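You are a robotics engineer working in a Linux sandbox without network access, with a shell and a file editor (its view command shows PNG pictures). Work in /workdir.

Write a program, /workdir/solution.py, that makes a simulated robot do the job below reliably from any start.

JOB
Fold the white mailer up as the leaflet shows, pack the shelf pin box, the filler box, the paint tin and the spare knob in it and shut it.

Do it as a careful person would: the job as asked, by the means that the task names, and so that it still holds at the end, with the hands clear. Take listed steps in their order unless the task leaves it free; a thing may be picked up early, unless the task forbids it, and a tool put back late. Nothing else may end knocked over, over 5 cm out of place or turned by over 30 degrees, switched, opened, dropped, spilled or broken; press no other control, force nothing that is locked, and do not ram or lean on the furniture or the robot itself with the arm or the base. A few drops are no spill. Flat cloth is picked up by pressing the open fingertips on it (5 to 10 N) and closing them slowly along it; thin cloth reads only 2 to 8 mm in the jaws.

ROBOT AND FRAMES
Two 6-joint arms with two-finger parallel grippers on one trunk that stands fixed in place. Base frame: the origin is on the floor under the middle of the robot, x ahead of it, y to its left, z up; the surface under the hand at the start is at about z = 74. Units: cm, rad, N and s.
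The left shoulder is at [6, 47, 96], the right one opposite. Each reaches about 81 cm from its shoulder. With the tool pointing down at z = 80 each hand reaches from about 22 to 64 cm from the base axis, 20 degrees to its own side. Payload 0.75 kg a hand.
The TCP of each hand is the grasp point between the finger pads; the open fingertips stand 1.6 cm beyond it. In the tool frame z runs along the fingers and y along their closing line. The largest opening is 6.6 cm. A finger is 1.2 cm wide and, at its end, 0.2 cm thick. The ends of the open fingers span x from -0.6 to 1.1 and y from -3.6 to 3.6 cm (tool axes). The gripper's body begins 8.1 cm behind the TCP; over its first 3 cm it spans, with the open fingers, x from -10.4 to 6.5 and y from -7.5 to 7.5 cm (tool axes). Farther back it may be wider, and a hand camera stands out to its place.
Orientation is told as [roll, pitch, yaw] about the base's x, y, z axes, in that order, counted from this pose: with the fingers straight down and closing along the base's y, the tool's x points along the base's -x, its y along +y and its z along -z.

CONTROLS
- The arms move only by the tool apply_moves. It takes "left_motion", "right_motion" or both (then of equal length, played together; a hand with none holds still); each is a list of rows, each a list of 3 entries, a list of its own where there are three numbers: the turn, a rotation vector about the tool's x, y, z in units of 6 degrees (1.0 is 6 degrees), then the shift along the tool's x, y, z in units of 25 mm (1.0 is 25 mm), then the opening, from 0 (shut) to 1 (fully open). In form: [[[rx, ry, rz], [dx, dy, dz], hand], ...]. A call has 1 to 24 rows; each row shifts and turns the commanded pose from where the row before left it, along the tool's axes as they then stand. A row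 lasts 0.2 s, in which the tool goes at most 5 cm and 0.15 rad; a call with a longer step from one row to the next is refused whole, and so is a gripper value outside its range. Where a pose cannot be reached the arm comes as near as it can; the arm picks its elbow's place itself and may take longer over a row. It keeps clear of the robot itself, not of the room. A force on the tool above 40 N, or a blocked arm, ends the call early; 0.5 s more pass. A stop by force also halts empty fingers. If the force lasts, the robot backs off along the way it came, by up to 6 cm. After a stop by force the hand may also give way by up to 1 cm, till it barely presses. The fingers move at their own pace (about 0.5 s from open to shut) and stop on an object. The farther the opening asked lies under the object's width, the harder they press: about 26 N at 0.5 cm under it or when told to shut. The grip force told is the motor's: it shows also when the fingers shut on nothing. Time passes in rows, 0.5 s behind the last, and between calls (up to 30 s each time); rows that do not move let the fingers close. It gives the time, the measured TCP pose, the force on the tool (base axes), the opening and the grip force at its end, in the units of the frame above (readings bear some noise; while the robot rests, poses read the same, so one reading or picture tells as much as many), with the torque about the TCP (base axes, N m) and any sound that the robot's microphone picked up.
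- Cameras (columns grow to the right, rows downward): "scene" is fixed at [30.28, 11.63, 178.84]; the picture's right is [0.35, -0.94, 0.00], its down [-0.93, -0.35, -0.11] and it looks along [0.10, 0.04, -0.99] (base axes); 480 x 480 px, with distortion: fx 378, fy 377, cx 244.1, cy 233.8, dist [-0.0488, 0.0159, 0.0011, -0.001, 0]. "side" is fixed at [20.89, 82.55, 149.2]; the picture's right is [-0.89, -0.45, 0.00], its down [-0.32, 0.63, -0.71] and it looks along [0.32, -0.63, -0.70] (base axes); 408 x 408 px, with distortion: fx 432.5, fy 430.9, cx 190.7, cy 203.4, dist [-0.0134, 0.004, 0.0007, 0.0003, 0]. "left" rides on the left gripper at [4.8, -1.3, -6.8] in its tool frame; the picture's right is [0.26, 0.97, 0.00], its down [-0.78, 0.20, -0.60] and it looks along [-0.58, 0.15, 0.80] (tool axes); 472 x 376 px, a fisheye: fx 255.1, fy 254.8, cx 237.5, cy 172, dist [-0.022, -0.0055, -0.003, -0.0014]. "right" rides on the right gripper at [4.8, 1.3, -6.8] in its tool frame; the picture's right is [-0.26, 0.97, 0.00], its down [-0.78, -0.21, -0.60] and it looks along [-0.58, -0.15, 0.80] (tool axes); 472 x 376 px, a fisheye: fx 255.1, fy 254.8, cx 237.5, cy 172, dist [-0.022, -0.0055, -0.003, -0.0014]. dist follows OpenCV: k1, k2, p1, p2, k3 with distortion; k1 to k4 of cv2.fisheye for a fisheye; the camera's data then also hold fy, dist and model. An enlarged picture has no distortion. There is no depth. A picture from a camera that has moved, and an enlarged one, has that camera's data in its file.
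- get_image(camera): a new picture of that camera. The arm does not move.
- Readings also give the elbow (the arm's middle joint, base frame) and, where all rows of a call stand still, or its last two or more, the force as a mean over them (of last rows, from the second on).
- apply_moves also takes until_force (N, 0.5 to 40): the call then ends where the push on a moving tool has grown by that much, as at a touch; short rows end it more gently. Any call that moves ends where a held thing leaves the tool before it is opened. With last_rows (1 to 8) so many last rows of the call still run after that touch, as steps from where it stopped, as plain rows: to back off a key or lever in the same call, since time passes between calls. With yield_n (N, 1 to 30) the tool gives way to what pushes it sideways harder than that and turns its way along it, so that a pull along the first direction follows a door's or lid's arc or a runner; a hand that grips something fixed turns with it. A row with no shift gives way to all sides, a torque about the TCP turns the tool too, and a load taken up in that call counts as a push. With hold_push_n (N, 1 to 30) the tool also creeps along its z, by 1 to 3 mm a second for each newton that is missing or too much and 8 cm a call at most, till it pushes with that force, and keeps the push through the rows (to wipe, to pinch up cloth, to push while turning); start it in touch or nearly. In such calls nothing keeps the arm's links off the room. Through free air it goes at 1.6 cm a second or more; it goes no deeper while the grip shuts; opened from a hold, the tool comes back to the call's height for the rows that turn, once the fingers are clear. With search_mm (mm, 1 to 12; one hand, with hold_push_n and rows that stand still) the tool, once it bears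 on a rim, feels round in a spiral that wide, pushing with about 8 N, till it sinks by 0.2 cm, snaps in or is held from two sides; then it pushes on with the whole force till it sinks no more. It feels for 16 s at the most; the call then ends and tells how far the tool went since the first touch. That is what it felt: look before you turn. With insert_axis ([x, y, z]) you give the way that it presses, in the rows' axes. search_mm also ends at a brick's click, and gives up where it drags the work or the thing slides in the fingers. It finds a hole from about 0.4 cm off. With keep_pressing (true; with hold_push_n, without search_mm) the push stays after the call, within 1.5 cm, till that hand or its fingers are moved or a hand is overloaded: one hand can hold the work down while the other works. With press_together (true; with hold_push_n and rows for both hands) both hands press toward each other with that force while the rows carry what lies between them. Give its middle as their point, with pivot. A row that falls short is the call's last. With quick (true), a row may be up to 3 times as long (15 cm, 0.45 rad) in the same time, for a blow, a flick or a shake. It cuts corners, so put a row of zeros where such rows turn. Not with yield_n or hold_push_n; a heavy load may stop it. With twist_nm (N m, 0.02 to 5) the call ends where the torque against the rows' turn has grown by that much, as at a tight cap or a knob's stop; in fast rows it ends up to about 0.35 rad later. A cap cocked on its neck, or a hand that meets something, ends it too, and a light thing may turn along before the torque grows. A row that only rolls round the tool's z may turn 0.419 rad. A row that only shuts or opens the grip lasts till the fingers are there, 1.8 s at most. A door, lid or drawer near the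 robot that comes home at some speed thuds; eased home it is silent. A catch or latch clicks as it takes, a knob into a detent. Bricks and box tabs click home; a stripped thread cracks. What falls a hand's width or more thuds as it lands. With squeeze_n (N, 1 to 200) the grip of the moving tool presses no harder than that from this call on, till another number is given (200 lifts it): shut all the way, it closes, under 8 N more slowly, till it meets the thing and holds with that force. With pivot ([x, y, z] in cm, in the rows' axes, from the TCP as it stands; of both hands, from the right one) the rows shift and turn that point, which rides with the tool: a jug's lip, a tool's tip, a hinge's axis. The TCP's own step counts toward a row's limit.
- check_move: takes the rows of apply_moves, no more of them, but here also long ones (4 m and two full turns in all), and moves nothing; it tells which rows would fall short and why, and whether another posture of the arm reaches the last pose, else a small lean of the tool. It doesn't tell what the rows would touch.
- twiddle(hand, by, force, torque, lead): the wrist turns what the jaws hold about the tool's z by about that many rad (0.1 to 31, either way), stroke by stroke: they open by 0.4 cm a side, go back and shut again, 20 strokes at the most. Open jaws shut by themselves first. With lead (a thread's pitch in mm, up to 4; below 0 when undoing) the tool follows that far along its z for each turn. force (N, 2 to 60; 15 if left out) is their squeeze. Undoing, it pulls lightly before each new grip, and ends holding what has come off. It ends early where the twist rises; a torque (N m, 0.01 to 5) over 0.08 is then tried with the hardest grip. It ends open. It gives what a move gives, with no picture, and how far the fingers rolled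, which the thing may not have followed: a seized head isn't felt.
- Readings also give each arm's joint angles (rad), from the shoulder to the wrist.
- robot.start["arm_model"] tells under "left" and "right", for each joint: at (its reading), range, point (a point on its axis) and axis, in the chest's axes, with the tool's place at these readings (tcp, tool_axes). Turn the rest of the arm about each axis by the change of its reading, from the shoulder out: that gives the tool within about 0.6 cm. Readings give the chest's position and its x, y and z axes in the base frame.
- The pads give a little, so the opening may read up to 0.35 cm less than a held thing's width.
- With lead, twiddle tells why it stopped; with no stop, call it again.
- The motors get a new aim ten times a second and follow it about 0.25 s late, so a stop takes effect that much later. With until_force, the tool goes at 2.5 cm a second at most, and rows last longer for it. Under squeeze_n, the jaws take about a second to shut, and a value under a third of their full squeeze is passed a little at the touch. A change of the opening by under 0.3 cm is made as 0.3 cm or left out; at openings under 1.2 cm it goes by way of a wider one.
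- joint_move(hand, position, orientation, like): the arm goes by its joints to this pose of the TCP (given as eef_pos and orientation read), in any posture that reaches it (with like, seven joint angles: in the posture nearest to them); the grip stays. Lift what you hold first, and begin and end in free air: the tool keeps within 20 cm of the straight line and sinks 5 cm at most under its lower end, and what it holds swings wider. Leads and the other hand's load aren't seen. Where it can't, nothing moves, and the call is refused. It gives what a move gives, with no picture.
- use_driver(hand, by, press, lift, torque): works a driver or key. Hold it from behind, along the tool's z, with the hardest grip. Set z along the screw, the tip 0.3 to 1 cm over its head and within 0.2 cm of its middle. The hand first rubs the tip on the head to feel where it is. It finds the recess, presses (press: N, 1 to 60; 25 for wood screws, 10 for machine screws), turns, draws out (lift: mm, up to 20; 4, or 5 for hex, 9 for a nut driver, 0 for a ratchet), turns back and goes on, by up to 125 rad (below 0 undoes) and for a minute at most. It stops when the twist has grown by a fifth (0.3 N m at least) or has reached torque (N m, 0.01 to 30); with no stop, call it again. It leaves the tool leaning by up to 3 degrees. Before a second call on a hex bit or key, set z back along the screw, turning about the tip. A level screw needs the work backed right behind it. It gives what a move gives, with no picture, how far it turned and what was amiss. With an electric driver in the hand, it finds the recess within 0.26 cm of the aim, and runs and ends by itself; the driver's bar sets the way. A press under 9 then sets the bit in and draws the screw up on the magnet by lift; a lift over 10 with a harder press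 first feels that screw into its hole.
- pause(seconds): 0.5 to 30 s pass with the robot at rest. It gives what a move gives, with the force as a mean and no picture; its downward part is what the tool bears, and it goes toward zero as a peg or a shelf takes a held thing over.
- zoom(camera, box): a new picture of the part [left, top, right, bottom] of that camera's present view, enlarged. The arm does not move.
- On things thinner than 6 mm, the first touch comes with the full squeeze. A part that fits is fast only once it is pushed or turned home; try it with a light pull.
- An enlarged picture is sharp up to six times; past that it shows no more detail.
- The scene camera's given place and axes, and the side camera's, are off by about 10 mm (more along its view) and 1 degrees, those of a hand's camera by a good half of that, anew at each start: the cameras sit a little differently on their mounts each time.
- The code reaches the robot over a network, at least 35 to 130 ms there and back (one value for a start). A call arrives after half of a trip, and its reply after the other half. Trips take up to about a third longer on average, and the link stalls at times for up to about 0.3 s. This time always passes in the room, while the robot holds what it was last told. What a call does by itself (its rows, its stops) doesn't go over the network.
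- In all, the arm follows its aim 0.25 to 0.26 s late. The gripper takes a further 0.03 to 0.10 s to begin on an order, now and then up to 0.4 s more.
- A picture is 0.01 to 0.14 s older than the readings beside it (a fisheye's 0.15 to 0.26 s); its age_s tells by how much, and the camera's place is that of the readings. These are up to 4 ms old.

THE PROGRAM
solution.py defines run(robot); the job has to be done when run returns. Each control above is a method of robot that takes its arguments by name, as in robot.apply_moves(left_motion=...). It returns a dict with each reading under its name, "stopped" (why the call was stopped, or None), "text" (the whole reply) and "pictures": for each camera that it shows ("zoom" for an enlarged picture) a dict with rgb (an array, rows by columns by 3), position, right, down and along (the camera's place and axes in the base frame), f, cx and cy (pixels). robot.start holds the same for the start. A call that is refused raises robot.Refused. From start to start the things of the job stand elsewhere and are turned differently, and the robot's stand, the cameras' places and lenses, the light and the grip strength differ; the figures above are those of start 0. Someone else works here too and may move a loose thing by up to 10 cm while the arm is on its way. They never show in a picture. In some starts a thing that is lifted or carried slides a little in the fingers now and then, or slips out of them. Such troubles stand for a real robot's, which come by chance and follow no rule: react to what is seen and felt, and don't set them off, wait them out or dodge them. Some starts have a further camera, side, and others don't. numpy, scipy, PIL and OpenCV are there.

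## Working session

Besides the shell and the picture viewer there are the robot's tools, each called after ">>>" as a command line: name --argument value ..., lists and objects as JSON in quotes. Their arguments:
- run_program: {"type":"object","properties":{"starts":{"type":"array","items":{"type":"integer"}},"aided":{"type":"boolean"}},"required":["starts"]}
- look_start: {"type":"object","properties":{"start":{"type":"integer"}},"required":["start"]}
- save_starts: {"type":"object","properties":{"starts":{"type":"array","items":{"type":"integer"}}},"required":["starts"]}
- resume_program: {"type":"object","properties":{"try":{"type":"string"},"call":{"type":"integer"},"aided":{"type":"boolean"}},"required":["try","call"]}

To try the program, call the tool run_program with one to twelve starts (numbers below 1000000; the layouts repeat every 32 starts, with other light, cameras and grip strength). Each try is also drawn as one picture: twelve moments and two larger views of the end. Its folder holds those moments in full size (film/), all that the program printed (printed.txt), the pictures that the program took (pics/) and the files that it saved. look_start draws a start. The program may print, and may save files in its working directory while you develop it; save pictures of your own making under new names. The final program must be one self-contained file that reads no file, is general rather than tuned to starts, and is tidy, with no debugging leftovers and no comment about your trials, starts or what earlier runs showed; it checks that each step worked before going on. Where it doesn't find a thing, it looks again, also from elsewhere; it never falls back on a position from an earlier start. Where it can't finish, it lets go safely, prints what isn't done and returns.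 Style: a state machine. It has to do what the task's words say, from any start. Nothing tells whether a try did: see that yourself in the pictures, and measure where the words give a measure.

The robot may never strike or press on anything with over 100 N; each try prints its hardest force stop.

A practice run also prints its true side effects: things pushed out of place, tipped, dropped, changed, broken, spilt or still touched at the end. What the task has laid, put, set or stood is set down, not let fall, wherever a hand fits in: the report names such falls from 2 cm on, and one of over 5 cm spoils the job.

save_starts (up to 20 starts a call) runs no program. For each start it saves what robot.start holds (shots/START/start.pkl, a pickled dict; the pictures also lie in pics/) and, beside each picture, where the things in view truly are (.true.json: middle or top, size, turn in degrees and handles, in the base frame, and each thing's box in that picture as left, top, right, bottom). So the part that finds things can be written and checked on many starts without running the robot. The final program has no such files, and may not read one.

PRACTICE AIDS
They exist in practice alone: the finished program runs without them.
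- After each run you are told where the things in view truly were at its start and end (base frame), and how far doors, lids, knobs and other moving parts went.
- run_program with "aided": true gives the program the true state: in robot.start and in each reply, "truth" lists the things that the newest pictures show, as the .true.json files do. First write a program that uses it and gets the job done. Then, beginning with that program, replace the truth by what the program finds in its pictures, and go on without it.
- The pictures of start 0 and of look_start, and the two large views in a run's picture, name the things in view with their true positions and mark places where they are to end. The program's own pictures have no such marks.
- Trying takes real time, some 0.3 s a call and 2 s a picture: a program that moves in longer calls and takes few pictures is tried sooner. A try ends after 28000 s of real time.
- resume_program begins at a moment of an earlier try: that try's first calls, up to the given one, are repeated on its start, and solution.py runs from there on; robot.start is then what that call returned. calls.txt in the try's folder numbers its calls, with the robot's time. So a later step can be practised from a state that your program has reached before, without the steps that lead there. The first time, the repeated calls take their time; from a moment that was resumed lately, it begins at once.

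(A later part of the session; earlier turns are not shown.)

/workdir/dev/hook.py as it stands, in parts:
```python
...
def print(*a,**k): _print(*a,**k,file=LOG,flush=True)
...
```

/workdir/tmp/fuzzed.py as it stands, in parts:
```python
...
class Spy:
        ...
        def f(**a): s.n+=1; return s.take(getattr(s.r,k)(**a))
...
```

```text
start 93: the program ran to its end; ended at 1246 s after 621 calls; force stops 0; side effects: none; picture: runs/068_start93/film.png
truly, at the start (base frame, cm): white mailer middle [46.4, 25.6, 74.1], turned -66.0 degrees; shelf pin box middle [46.0, -19.1, 75.4], turned 152.0 degrees; white mailer inside top [46.8, 25.8, 74.3], turned -66.0 degrees; filler box middle [39.9, -14.3, 75.3], turned -125.0 degrees; paint tin middle [51.1, -10.9, 75.5], turned 148.0 degrees; spare knob middle [44.9, -6.6, 75.5], turned 148.0 degrees; white mailer front wall middle [38.9, 22.2, 74.1], turned to 0.0 degrees (shut 90.0, open 0.0); white mailer right front ear middle [43.4, 12.3, 74.1], turned to -0.0 degrees (shut 90.0, open 0.0); white mailer right outer wall middle [51.3, 14.9, 74.1], turned to -0.0 degrees (shut 90.0, open 0.0); white mailer left front ear middle [34.5, 32.1, 74.1], turned to -0.0 degrees (shut 90.0, open 0.0); white mailer right wall top middle [52.6, 11.9, 74.1], turned to 0.0 degrees (shut 90.0, open 0.0); shallow blue tray middle [45.4, -13.0, 74.7], turned 148.0 degrees; white mailer right inner wall middle [53.9, 9.0, 74.1], turned to 0.0 degrees (shut 90.0, open 0.0); white mailer left outer wall middle [41.6, 36.3, 74.1], turned to -0.0 degrees (shut 90.0, open 0.0); white mailer back wall middle [54.0, 29.0, 74.1], turned to -0.0 degrees (shut 90.0, open 0.0); white mailer right back ear middle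 [58.3, 19.1, 74.1], turned to 0.0 degrees (shut 90.0, open 0.0)
truly, at the end (base frame, cm): white mailer middle [44.5, 14.1, 74.1], turned 140.0 degrees; shelf pin box middle [41.2, 16.1, 75.3], turned -131.0 degrees; white mailer inside top [44.3, 13.8, 74.3], turned 140.0 degrees; filler box middle [48.0, 11.0, 75.2], turned 51.0 degrees; paint tin middle [43.7, 11.8, 75.4], turned -89.0 degrees; spare knob middle [46.2, 14.7, 75.4], turned 132.0 degrees; white mailer right wall top middle [38.0, 19.6, 79.9], turned to 94.4 degrees (shut 90.0, open 0.0); white mailer right front ear middle [39.9, 21.9, 76.9], turned to 89.5 degrees (shut 90.0, open 0.0); white mailer right outer wall middle [37.7, 19.8, 77.1], turned to 89.5 degrees (shut 90.0, open 0.0); white mailer right lid wing middle [38.6, 19.0, 77.6], turned to 90.2 degrees (shut 90.0, open 0.0); white mailer right inner wall middle [38.3, 19.3, 77.0], turned to 84.9 degrees (shut 90.0, open 0.0); white mailer right back ear middle [36.1, 17.3, 76.9], turned to 89.5 degrees (shut 90.0, open 0.0); white mailer front wall middle [48.0, 18.3, 77.0], turned to 89.1 degrees (shut 90.0, open 0.0); white mailer tuck flap middle [47.8, 18.1, 76.9], turned to 88.3 degrees (shut 90.0, open 0.0); white mailer lid middle [44.5, 14.1, 79.7], turned to 91.2 degrees (shut 90.0, open 0.0); shallow blue tray middle [45.4, -13.0, 74.7], turned 148.0 degrees
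truly, parts that move: white mailer front wall turns from 90 (shut) to 0 (open) degrees: 0 at the start, 0 to 140.6 on the way, 89.1 at the end; white mailer right front ear turns from 90 (shut) to 0 (open) degrees: -0 at the start, -11 to 153.1 on the way, 89.5 at the end; white mailer right outer wall turns from 90 (shut) to 0 (open) degrees: -0 at the start, -0.1 to 90.5 on the way, 89.5 at the end; white mailer left front ear turns from 90 (shut) to 0 (open) degrees: -0 at the start, -11.4 to 150.2 on the way, 89.5 at the end; white mailer right wall top turns from 90 (shut) to 0 (open) degrees: 0 at the start, -0.5 to 99.1 on the way, 94.4 at the end; white mailer right inner wall turns from 90 (shut) to 0 (open) degrees: 0 at the start, -0.3 to 99.8 on the way, 84.9 at the end; white mailer left outer wall turns from 90 (shut) to 0 (open) degrees: -0 at the start, -0.3 to 90.4 on the way, 89.5 at the end; white mailer back wall turns from 90 (shut) to 0 (open) degrees: -0 at the start, -0.3 to 138.6 on the way, 91.3 at the end
The mailer is folded, packed and shut.
```

```bash
cd /workdir && cat runs/068_start66/printed.txt | head; ls runs/068_start66/pics | grep png | sort -n | tail -3; ls runs/068_start66/pics | grep scene.png; tail -5 runs/068_start66/calls.txt | cut -c1-200; cat dev/pp.py
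```

```text
Traceback (most recent call last):
  File "solution.py", line 2515, in run
    Job(robot).run()
    ~~~~~~~~~~~~~~^^
  File "solution.py", line 2502, in run
    self.step()
497_left.png
504_left.png
509_right.png
000_scene.png
010_scene.png
454 841.9 s apply_moves
455 844.9 s apply_moves
456 848.4 s apply_moves
457 849.5 s pause
458 849.6 s get_image
# usage: pp.py RUN_S name name ... [size]
import sys,glob,cv2,numpy as np
a=sys.argv[2:]; size=int(a.pop()[1:]) if a[-1][0]=='s' else 300; ims=[]
for n in a:
    f=glob.glob('/workdir/runs/%s/pics/%03d_*.png'%(sys.argv[1].replace('_','_start'),int(n)))[0]; im=cv2.imread(f); im=cv2.resize(im,(size,size*376//472),interpolation=cv2.INTER_AREA); cv2.putText(im,f.split('/')[-1][:-4],(3,14),0,.5,(0,0,255),1); ims.append(im)
w=min(len(ims),1200//size); ims+=[ims[0]*0]*(-len(ims)%w)
cv2.imwrite('/workdir/tmp/pk.png',np.vstack([np.hstack(ims[i:i+w]) for i in range(0,len(ims),w)]))
```

View /workdir/runs/068_start66/film.png

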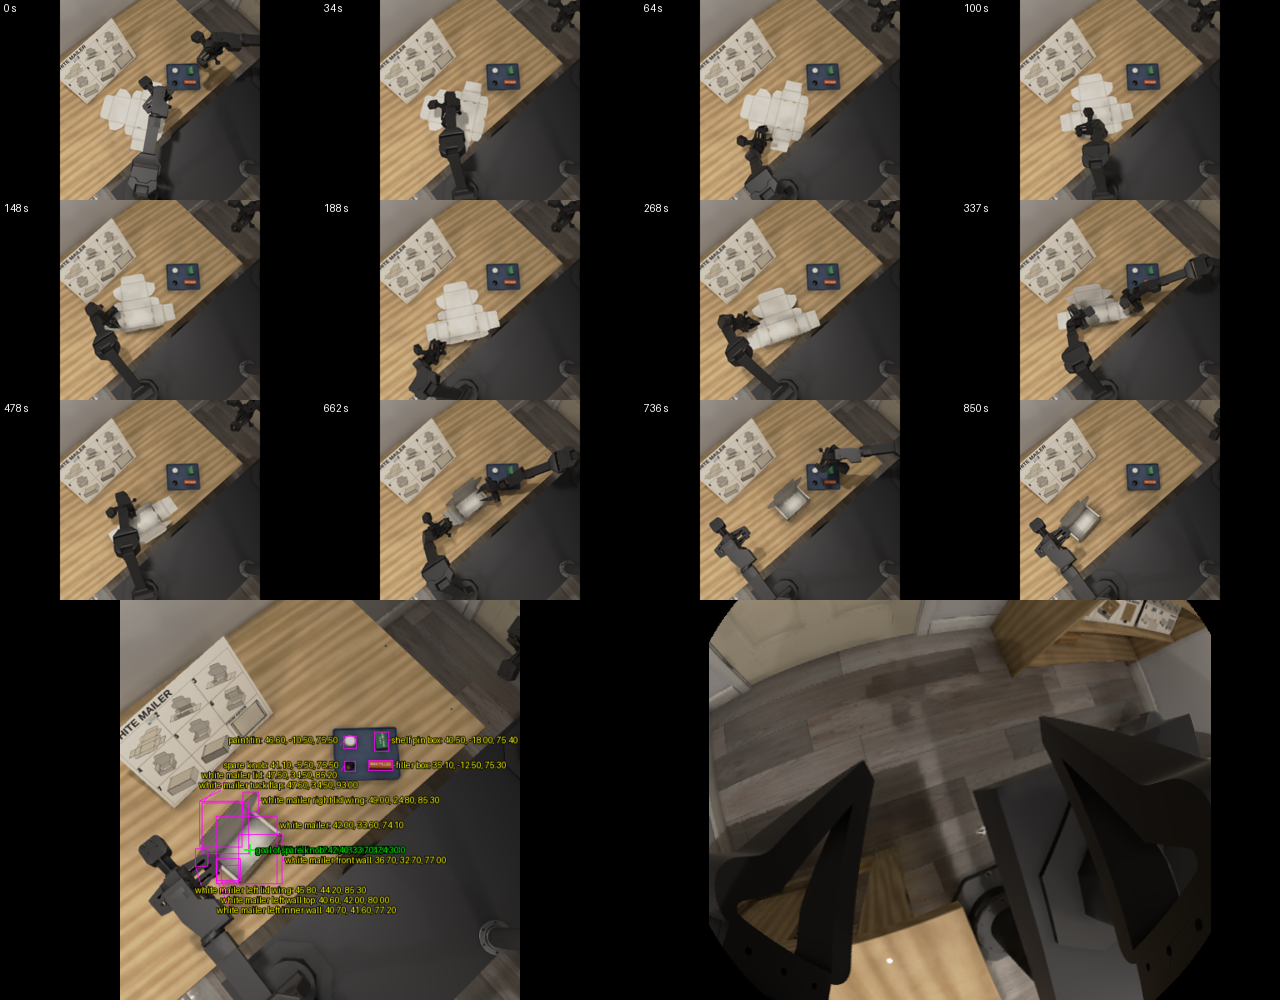

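```bash
cd /workdir && ls runs/068_start66/pics | grep png | sort -n | tail -14 | tr '\n' ' '; cat dev/i7.py; cat runs/068_start66/pics/509_right.json
```

```text
455_right.png 458_right.png 461_right.png 466_right.png 469_right.png 472_right.png 475_right.png 478_right.png 481_right.png 486_left.png 494_left.png 497_left.png 504_left.png 509_right.png exec(open('/workdir/dev/off.py').read())
import glob
def recs(run):
    d=glob.glob('/workdir/runs/%s'%run.replace('_','_start'))[0]; f=open(d+'/items.pkl','rb'); j=job(int(d.split('start')[-1])%32,Packer)
    while True:
        try: r=pickle.load(f)
        except EOFError: return
        P=r['picture']; r['view']=P,r['camera'],clear_of_fingers(P,r['mount']); r['bare']=GRID[(j.room.free>3)&(abs(GRID[...,0]-j.room.front-21)<18)]; yield r
if __name__=='__main__':
  ims=[]
  for a in sys.argv[1:]:
    run,ns=a.split(':')
    for r in recs(run):
        if r['n'] not in eval(ns+','): continue
        P=r['picture']; tint=tints(*r['view'],r['bare']); t=r['truth']['paint tin']; u=np.clip(project(P,r['camera'],np.array([t['centre']]))[0].astype(int),50,320); sl=np.s_[u[1]-50:u[1]+50,u[0]-50:u[0]+50]
        it=make_items()[0]; g=lambda x:cv2.cvtColor(np.clip(x,0,255).astype(np.uint8),8)
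        ims.append(np.vstack([P['rgb'][sl][...,::-1]]+[g(m[sl]*255) for m in it.colours(*tint)]+[g(128+300*tint[0][sl]),g(200+100*tint[2][sl])]))
        print(r['n'],'warm',tint[0][sl][15:90:5,50],'\n    level',tint[2][sl][15:90:5,50])
  cv2.imwrite('/workdir/tmp/a.png',cv2.resize(np.hstack(ims),None,fx=1.5,fy=1.5))
{"position": [26.54, -62.09, 104.57], "right": [-0.9263, 0.3092, 0.2156], "down": [0.2976, 0.9509, -0.0851], "along": [-0.2314, -0.0146, -0.9728], "f": 255.1, "cx": 237.5, "cy": 172.0, "fy": 254.8, "dist": [-0.022, -0.0055, -0.003, -0.0014], "model": "fisheye", "age_s": 0.201}
```

```bash
cd /workdir && ls runs/068_start66/pics | grep png | sort -n | tail -24 | head -10| tr '\n' ' '; python dev/pp.py 068_66 $(ls runs/068_start66/pics | grep png | sort -n | tail -20 | cut -c1-3) s300
```

```text
423_right.png 427_right.png 430_right.png 433_right.png 436_right.png 440_right.png 443_right.png 446_right.png 449_right.png 452_right.png 
```

View /workdir/tmp/pk.png

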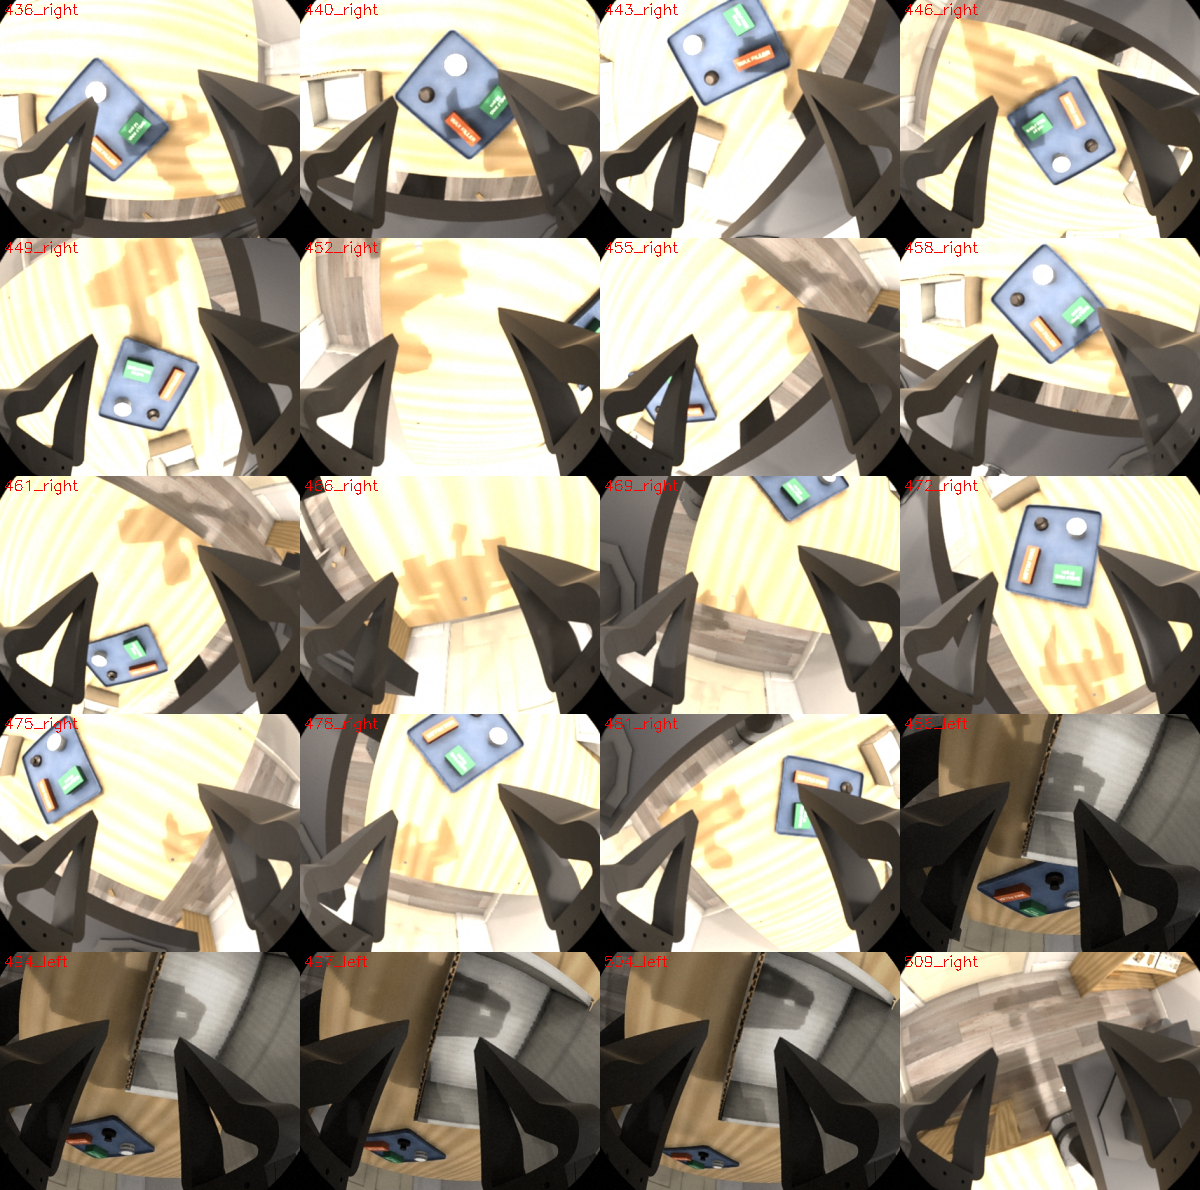

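```bash
cd /workdir && cat > tmp/a.py <<'E'
import glob,cv2,numpy as np,re
def st(f):
    im=cv2.imread(f); h,w=im.shape[:2]; m=np.hypot(*np.meshgrid(np.arange(w)-w/2,np.arange(h)-h/2))<230; p=im[m]; return p.mean(),(p[:,2]>250).mean(),(p.min(1)>250).mean()
for d in sorted(glob.glob('/workdir/runs/06[5-8]_start*')):
    out=d[-11:]
    for cam in('left','right','scene'):
        fs=sorted(glob.glob(d+'/pics/*_%s.png'%cam),key=lambda f:int(f.split('/')[-1].split('_')[0]))
        S=np.array([st(f) for f in fs[:2]+fs[2::max(1,len(fs)//10)]])
        out+=' | %s first %3d %.2f med %3d sat %.2f max %.2f'%(cam[0],*S[0,:2],*np.median(S,0)[:2],S[:,1].max())
    print(out)
fs=sorted(glob.glob('/workdir/runs/068_start66/pics/*_right.png'),key=lambda f:int(f.split('/')[-1].split('_')[0]))
print([(f[-13:-10],int(st(f)[0])) for f in fs])
E
python tmp/a.py; python dev/pp.py 068_66 $(ls runs/068_start66/pics | grep right.png | sort -n | head -12 | tail -11| cut -c1-3) s300
```

```text
Traceback (most recent call last):
  File "/workdir/tmp/a.py", line 9, in <module>
    out+=' | %s first %3d %.2f med %3d sat %.2f max %.2f'%(cam[0],*S[0,:2],*np.median(S,0)[:2],S[:,1].max())
                                                                   ~^^^^^^
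IndexError: too many indices for array: array is 1-dimensional, but 2 were indexed
```

View /workdir/tmp/pk.png

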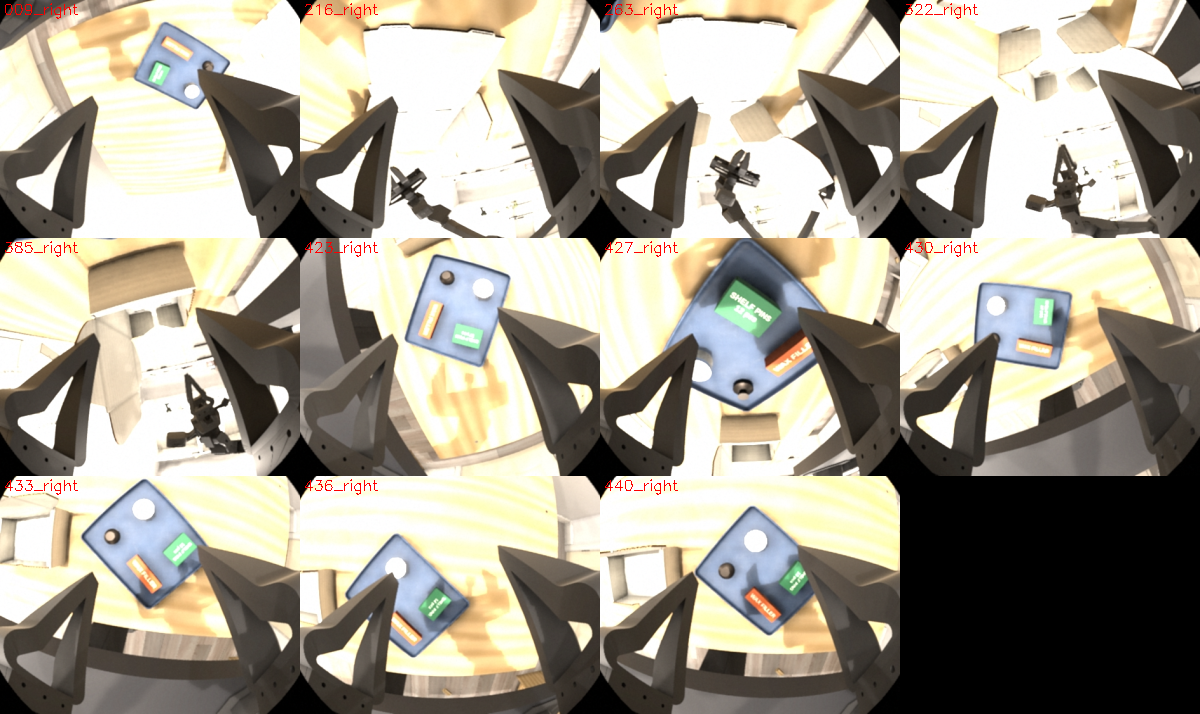

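```bash
cd /workdir && sed -i "s/^        S=np.array/        if not fs: continue\n        S=np.array/" tmp/a.py && python tmp/a.py | awk '{print}' | sed 's/first//g; s/_start/_/' ; python - <<'E'
import cv2,numpy as np
d='/workdir/runs/068_start66/pics/'
cv2.imwrite('/workdir/tmp/pk.png',np.hstack([cv2.resize(cv2.imread(f),(400,320)) for f in(d+'000_right.png',d+'000_left.png','/workdir/shots/2/pics/000_right.png')]))
E
```

```text
065_18
065_19
065_20
065_22
065_23
065_24
065_25
065_26
065_27
065_28
065_29
065_30
066_32 | l  131 0.00 med 122 sat 0.00 max 0.00 | r   98 0.00 med  98 sat 0.00 max 0.04 | s  103 0.00 med 103 sat 0.00 max 0.00
066_33 | l  146 0.00 med 123 sat 0.00 max 0.05 | r   99 0.00 med 110 sat 0.00 max 0.00 | s   95 0.00 med  95 sat 0.00 max 0.00
066_34 | l  154 0.00 med  99 sat 0.00 max 0.00 | r  110 0.00 med 107 sat 0.00 max 0.03 | s  113 0.00 med 113 sat 0.00 max 0.00
066_35 | l  153 0.00 med 116 sat 0.00 max 0.00 | r  126 0.00 med 107 sat 0.00 max 0.00 | s  109 0.00 med 109 sat 0.00 max 0.00
066_36 | l  115 0.00 med 119 sat 0.00 max 0.00 | r  116 0.02 med 116 sat 0.01 max 0.02 | s  113 0.00 med 114 sat 0.00 max 0.00
066_37 | l  127 0.00 med 110 sat 0.00 max 0.00 | r  117 0.00 med 110 sat 0.00 max 0.05 | s  119 0.00 med 119 sat 0.00 max 0.00
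066_38 | l  137 0.00 med 124 sat 0.00 max 0.21 | r   90 0.00 med  97 sat 0.00 max 0.00 | s  119 0.00 med 119 sat 0.00 max 0.00
066_39 | l  141 0.00 med 134 sat 0.00 max 0.00 | r  128 0.03 med 125 sat 0.03 max 0.16 | s  119 0.00 med 119 sat 0.00 max 0.00
066_40 | l  142 0.00 med 129 sat 0.00 max 0.18 | r   86 0.00 med 109 sat 0.00 max 0.00 | s  114 0.00 med 114 sat 0.00 max 0.00
066_41 | l  142 0.00 med 109 sat 0.00 max 0.00 | r  114 0.00 med 103 sat 0.00 max 0.06 | s  117 0.00 med 117 sat 0.00 max 0.00
066_52 | l  133 0.00 med 100 sat 0.00 max 0.00 | r   95 0.00 med  99 sat 0.00 max 0.02 | s  131 0.00 med 131 sat 0.00 max 0.00
066_59 | l  139 0.00 med 119 sat 0.00 max 0.00 | r   86 0.00 med  98 sat 0.00 max 0.01 | s  104 0.00 med 104 sat 0.00 max 0.00
067_36 | l  115 0.00 med 115 sat 0.00 max 0.00 | r  116 0.02 med 113 sat 0.01 max 0.10 | s  113 0.00 med 114 sat 0.00 max 0.00
067_42 | l  123 0.00 med 115 sat 0.00 max 0.00 | r  102 0.00 med  96 sat 0.00 max 0.00 | s  116 0.00 med 116 sat 0.00 max 0.00
067_43 | l  172 0.34 med 137 sat 0.02 max 0.34 | r  104 0.00 med  89 sat 0.00 max 0.00 | s  109 0.00 med 109 sat 0.00 max 0.00
067_44 | l  146 0.00 med 120 sat 0.00 max 0.00 | r  132 0.12 med 112 sat 0.02 max 0.12 | s  107 0.00 med 107 sat 0.00 max 0.00
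067_45 | l  131 0.00 med  94 sat 0.00 max 0.00 | r   93 0.00 med  84 sat 0.00 max 0.00 | s  104 0.00 med 104 sat 0.00 max 0.00
067_46 | l  110 0.00 med  81 sat 0.00 max 0.00 | r  128 0.02 med 106 sat 0.00 max 0.02 | s  109 0.00 med 109 sat 0.00 max 0.00
067_47 | l  148 0.22 med 118 sat 0.00 max 0.22 | r  105 0.00 med 103 sat 0.00 max 0.00 | s  105 0.00 med 105 sat 0.00 max 0.00
067_48 | l  136 0.00 med 126 sat 0.00 max 0.35 | r  115 0.00 med 112 sat 0.01 max 0.11 | s  117 0.00 med 117 sat 0.00 max 0.00
067_49 | l  150 0.08 med 125 sat 0.00 max 0.08 | r  101 0.00 med  93 sat 0.00 max 0.00 | s  115 0.00 med 115 sat 0.00 max 0.00
067_50 | l  127 0.00 med 101 sat 0.00 max 0.00 | r  106 0.00 med 102 sat 0.00 max 0.00 | s   95 0.00 med  95 sat 0.00 max 0.00
067_53 | l  126 0.00 med 118 sat 0.00 max 0.00 | r  110 0.00 med  96 sat 0.00 max 0.05 | s  115 0.00 med 115 sat 0.00 max 0.00
067_63 | l  169 0.18 med 122 sat 0.04 max 0.31 | r  110 0.00 med 104 sat 0.00 max 0.00 | s  126 0.00 med 126 sat 0.00 max 0.00
068_64 | l  131 0.00 med 104 sat 0.00 max 0.00 | r  105 0.00 med 106 sat 0.00 max 0.00 | s  112 0.00 med 112 sat 0.00 max 0.00
068_65 | l  126 0.00 med 102 sat 0.00 max 0.00 | r  114 0.02 med 109 sat 0.00 max 0.02 | s  112 0.00 med 112 sat 0.00 max 0.00
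068_66 | l  124 0.00 med 116 sat 0.00 max 0.00 | r  190 0.59 med 174 sat 0.46 max 0.64 | s  103 0.00 med 103 sat 0.00 max 0.00
068_68 | l  110 0.00 med 111 sat 0.00 max 0.00 | r  103 0.00 med 104 sat 0.00 max 0.02 | s  115 0.00 med 115 sat 0.00 max 0.00
068_83 | l  169 0.32 med 128 sat 0.08 max 0.32 | r  117 0.00 med 116 sat 0.00 max 0.00 | s  121 0.00 med 121 sat 0.00 max 0.00
068_86 | l  146 0.00 med 107 sat 0.00 max 0.00 | r  110 0.01 med 105 sat 0.01 max 0.04 | s  109 0.00 med 109 sat 0.00 max 0.00
068_87 | l  127 0.00 med  84 sat 0.00 max 0.00 | r  130 0.00 med 113 sat 0.00 max 0.01 | s  132 0.00 med 132 sat 0.00 max 0.00
068_88 | l  117 0.00 med  91 sat 0.00 max 0.00 | r   98 0.00 med  91 sat 0.00 max 0.02 | s  106 0.00 med 106 sat 0.00 max 0.00
068_89 | l  132 0.00 med 112 sat 0.00 max 0.00 | r  101 0.00 med 101 sat 0.00 max 0.01 | s  115 0.00 med 115 sat 0.00 max 0.00
068_90 | l  131 0.00 med 127 sat 0.00 max 0.12 | r  108 0.00 med  87 sat 0.00 max 0.00 | s  103 0.00 med 103 sat 0.00 max 0.00
068_92 | l  142 0.00 med 109 sat 0.00 max 0.00 | r  112 0.00 med 112 sat 0.00 max 0.12 | s  153 0.30 med 153 sat 0.30 max 0.30
068_93 | l  136 0.00 med 135 sat 0.00 max 0.14 | r  123 0.02 med 109 sat 0.00 max 0.02 | s  116 0.00 med 116 sat 0.00 max 0.00
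[('000', 190), ('009', 195), ('216', 192), ('263', 190), ('322', 190), ('385', 178), ('423', 176), ('427', 163), ('430', 165), ('433', 160), ('436', 176), ('440', 162), ('443', 172), ('446', 166), ('449', 176), ('452', 195), ('455', 167), ('458', 162), ('461', 168), ('466', 180), ('469', 163), ('472', 171), ('475', 170), ('478', 179), ('481', 171), ('509', 128)]
```

View /workdir/tmp/pk.png

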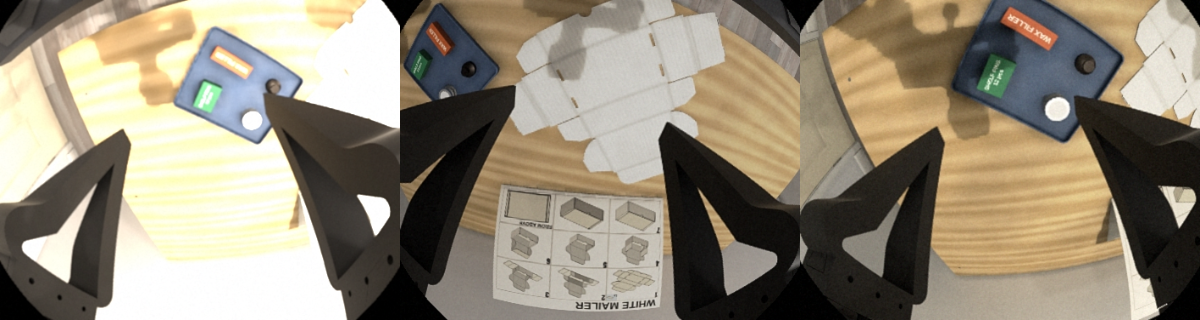

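```bash
cd /workdir && ls && wc -l src/*.py && cat src/45_room.py
```

```text
dev
keep
log.txt
looks.pkl
pics
runs
shots
solution.py
src
start0
tmp
   221 src/10_kin.py
   142 src/20_model.py
   308 src/30_vision.py
   314 src/40_arm.py
   108 src/45_room.py
   126 src/50_plan.py
   454 src/60_hands.py
   247 src/70_fold.py
   335 src/75_pack.py
    76 src/78_lid.py
   198 src/80_job.py
  2529 total


# ---------------------------------------------------------------- the table from above

CELL = .5
GRID = np.stack(np.meshgrid(np.arange(10, 95, CELL), np.arange(-50, 90, CELL), [TABLE], indexing='ij'), -1)[:, :, 0]
TRAY = np.array([(-8.5, -10, 1), (8.5, -10, 1), (8.5, 10, 1), (-8.5, 10, 1)])
STAND_FRONT = 17.5    # nothing on the table may come nearer to the robot's stand


def cells(points):
    return (points[..., :2] - GRID[0, 0, :2]) / CELL


def opened(mask, size):
    return cv2.morphologyEx(mask.astype(np.uint8), cv2.MORPH_OPEN, disc(size)) > 0


def grown(mask, size):
    return cv2.dilate(mask.astype(np.uint8), disc(size)) > 0


def depth_in(mask):
    return cv2.distanceTransform(mask.astype(np.uint8), cv2.DIST_L2, 3) * CELL


def under_tray(spot):
    return (abs(apply(inv(on_table(spot)), GRID)) < 1.05 * TRAY.max(0)).all(-1)


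class TopView:
    """A picture laid on the table's plane and sorted into wood, white card and blue tray."""

    def __init__(self, picture, camera):
        self.eye = camera[:3, 3]
        self.pixels = pixels = project(picture, camera, GRID)
        self.seen = ((pixels > 0) & (pixels < np.array(picture['rgb'].shape[1::-1]) - 1)).all(-1)
        self.rgb = sample(cv2.GaussianBlur(picture['rgb'].astype(np.float32), (0, 0), .7), pixels) + 4
        warmth, bright = np.log(self.rgb[..., 0] / self.rgb[..., 2]), self.rgb.mean(-1)
        middle = self.seen & (abs(GRID[..., 0] - 50) < 15) & (abs(GRID[..., 1] - 15) < 50)
        lit = middle & (bright > .6 * np.percentile(bright[middle], 80))
        pale, warm = np.percentile(warmth[lit], [5, 75])
        level = np.median(bright[lit & (warmth > (pale + warm) / 2)])
        self.wood, self.top = (self.seen & (warmth > pale + k * (warm - pale)) & (bright > .3 * level) for k in (.5, .7))
        self.blue = self.seen & (warmth < pale - .25)
        self.white = self.seen & ~self.wood & ~self.blue & (bright > .68 * level)

    def cover(self, polygons):
        """The cells that polygons in the base frame hide in this view."""
        mask = np.zeros(GRID.shape[:2], np.uint8)
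        for points in polygons:
            points = self.eye + (points - self.eye) * (self.eye[2] - TABLE) / np.maximum(self.eye[2] - points[:, 2:], 3)
            cv2.fillPoly(mask, [(cells(points)[:, ::-1] * 8).round().astype(np.int32)], 1, shift=3)
        return mask > 0

    def only(self, colour):
        """Evidence for a thing of this colour: 1 where it shows, -1 where another does."""
        return (2. * colour - self.wood - self.white - self.blue).astype(np.float32)

    def find(self, evidence, polygons, near, radius, yaws):
        """The spot within the radius where a thing's silhouette fits best, and how well it fits (up to 1)."""
        allowed = np.linalg.norm(GRID[..., :2] - near[:2], axis=-1) < radius
        i, j = cells(np.asarray(near, float)).round().astype(int)
        fits = []
        for yaw in yaws:
            inside = self.cover([apply(on_table([*GRID[i, j, :2], yaw]), polygon) for polygon in polygons])
            border = grown(inside, 11) & ~inside
            kernel = (inside / inside.sum() - border / border.sum()).astype(np.float32) / 2
            score = cv2.filter2D(evidence, -1, kernel, anchor=(int(j), int(i)), borderType=cv2.BORDER_CONSTANT) * allowed
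            at = np.unravel_index(score.argmax(), score.shape)
            fits.append((score[at], *GRID[at][:2], yaw))
        return np.array(max(fits)[1:]), max(fits)[0]


class Room:
    """Where the table begins and what else stands on it."""

    def __init__(self, view, spot, angles):
        mailer = grown(view.cover([apply(on_table(spot), face) for face in faces(angles)]), 9)
        known = view.seen & ~mailer & (abs(GRID[..., 1] - 20) < 45)
        wooden = (view.top & known).sum(1) / (known.sum(1) + 1)
        self.front = GRID[np.correlate(wooden[:70], np.repeat([-1, 1], 8)).argmax() + 8, 0, 0]
        tray, score = view.find(view.only(view.blue), [TRAY], (42, -14), 30, np.arange(0, 180, 5) * DEG)
        if score < .25:
            raise Trouble('the tray is not in sight')
        tall = opened(view.white & ~mailer & ~grown(under_tray(tray), 5) & (GRID[..., 0] > self.front + 3), 3)
        self.taken = opened(cv2.morphologyEx(tall.astype(np.uint8), cv2.MORPH_CLOSE, disc(9)), 9)
        rim = np.unique((GRID[self.taken & grown(~self.taken, 3)] / 3).round(), axis=0) * [3, 3, 0]
        self.tall = np.vstack([rim + (TABLE + z) * EZ for z in range(0, 30, 4)])
        self.place_tray(tray)

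    def place_tray(self, spot):
        self.tray, low = spot, under_tray(spot)
        self.free, self.free_above = (depth_in(~taken) - depth_in(taken) for taken in (low | self.taken, self.taken))
        self.points = np.vstack([self.tall, GRID[::4, ::4][low[::4, ::4]] + 2.6 * EZ])

    def margin(self, angles, frames):
        """How well the mailer, so folded, stands on the table and clear of other things in each of the frames."""
        points = card(angles)
        stands = apply(frames, np.vstack([np.insert(PANELS['floor'].outline, 2, 0, 1), points.mean(0) * 1.5]))
        margins = [stands[..., 0].min(-1) - self.front - .5]
        for part, free in ((points[points[:, 2] < 2.2], self.free), (points, self.free_above)):
            rim = cv2.convexHull(part[:, :2].astype(np.float32))[:, 0].astype(float)
            outline = np.vstack([rim, along_lines([np.vstack([rim, rim[:1]])], 5)[0][:, :2]])
            outline = apply(frames, part[np.linalg.norm(outline[:, None] - part[:, :2], axis=-1).argmin(1)])
            at = np.clip(cells(outline).round().astype(int), 0, np.array(free.shape) - 1)
            margins += [free[at[..., 0], at[..., 1]].min(-1) - 1.5, outline[..., 0].min(-1) - STAND_FRONT]
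        return np.min(margins, 0)
```

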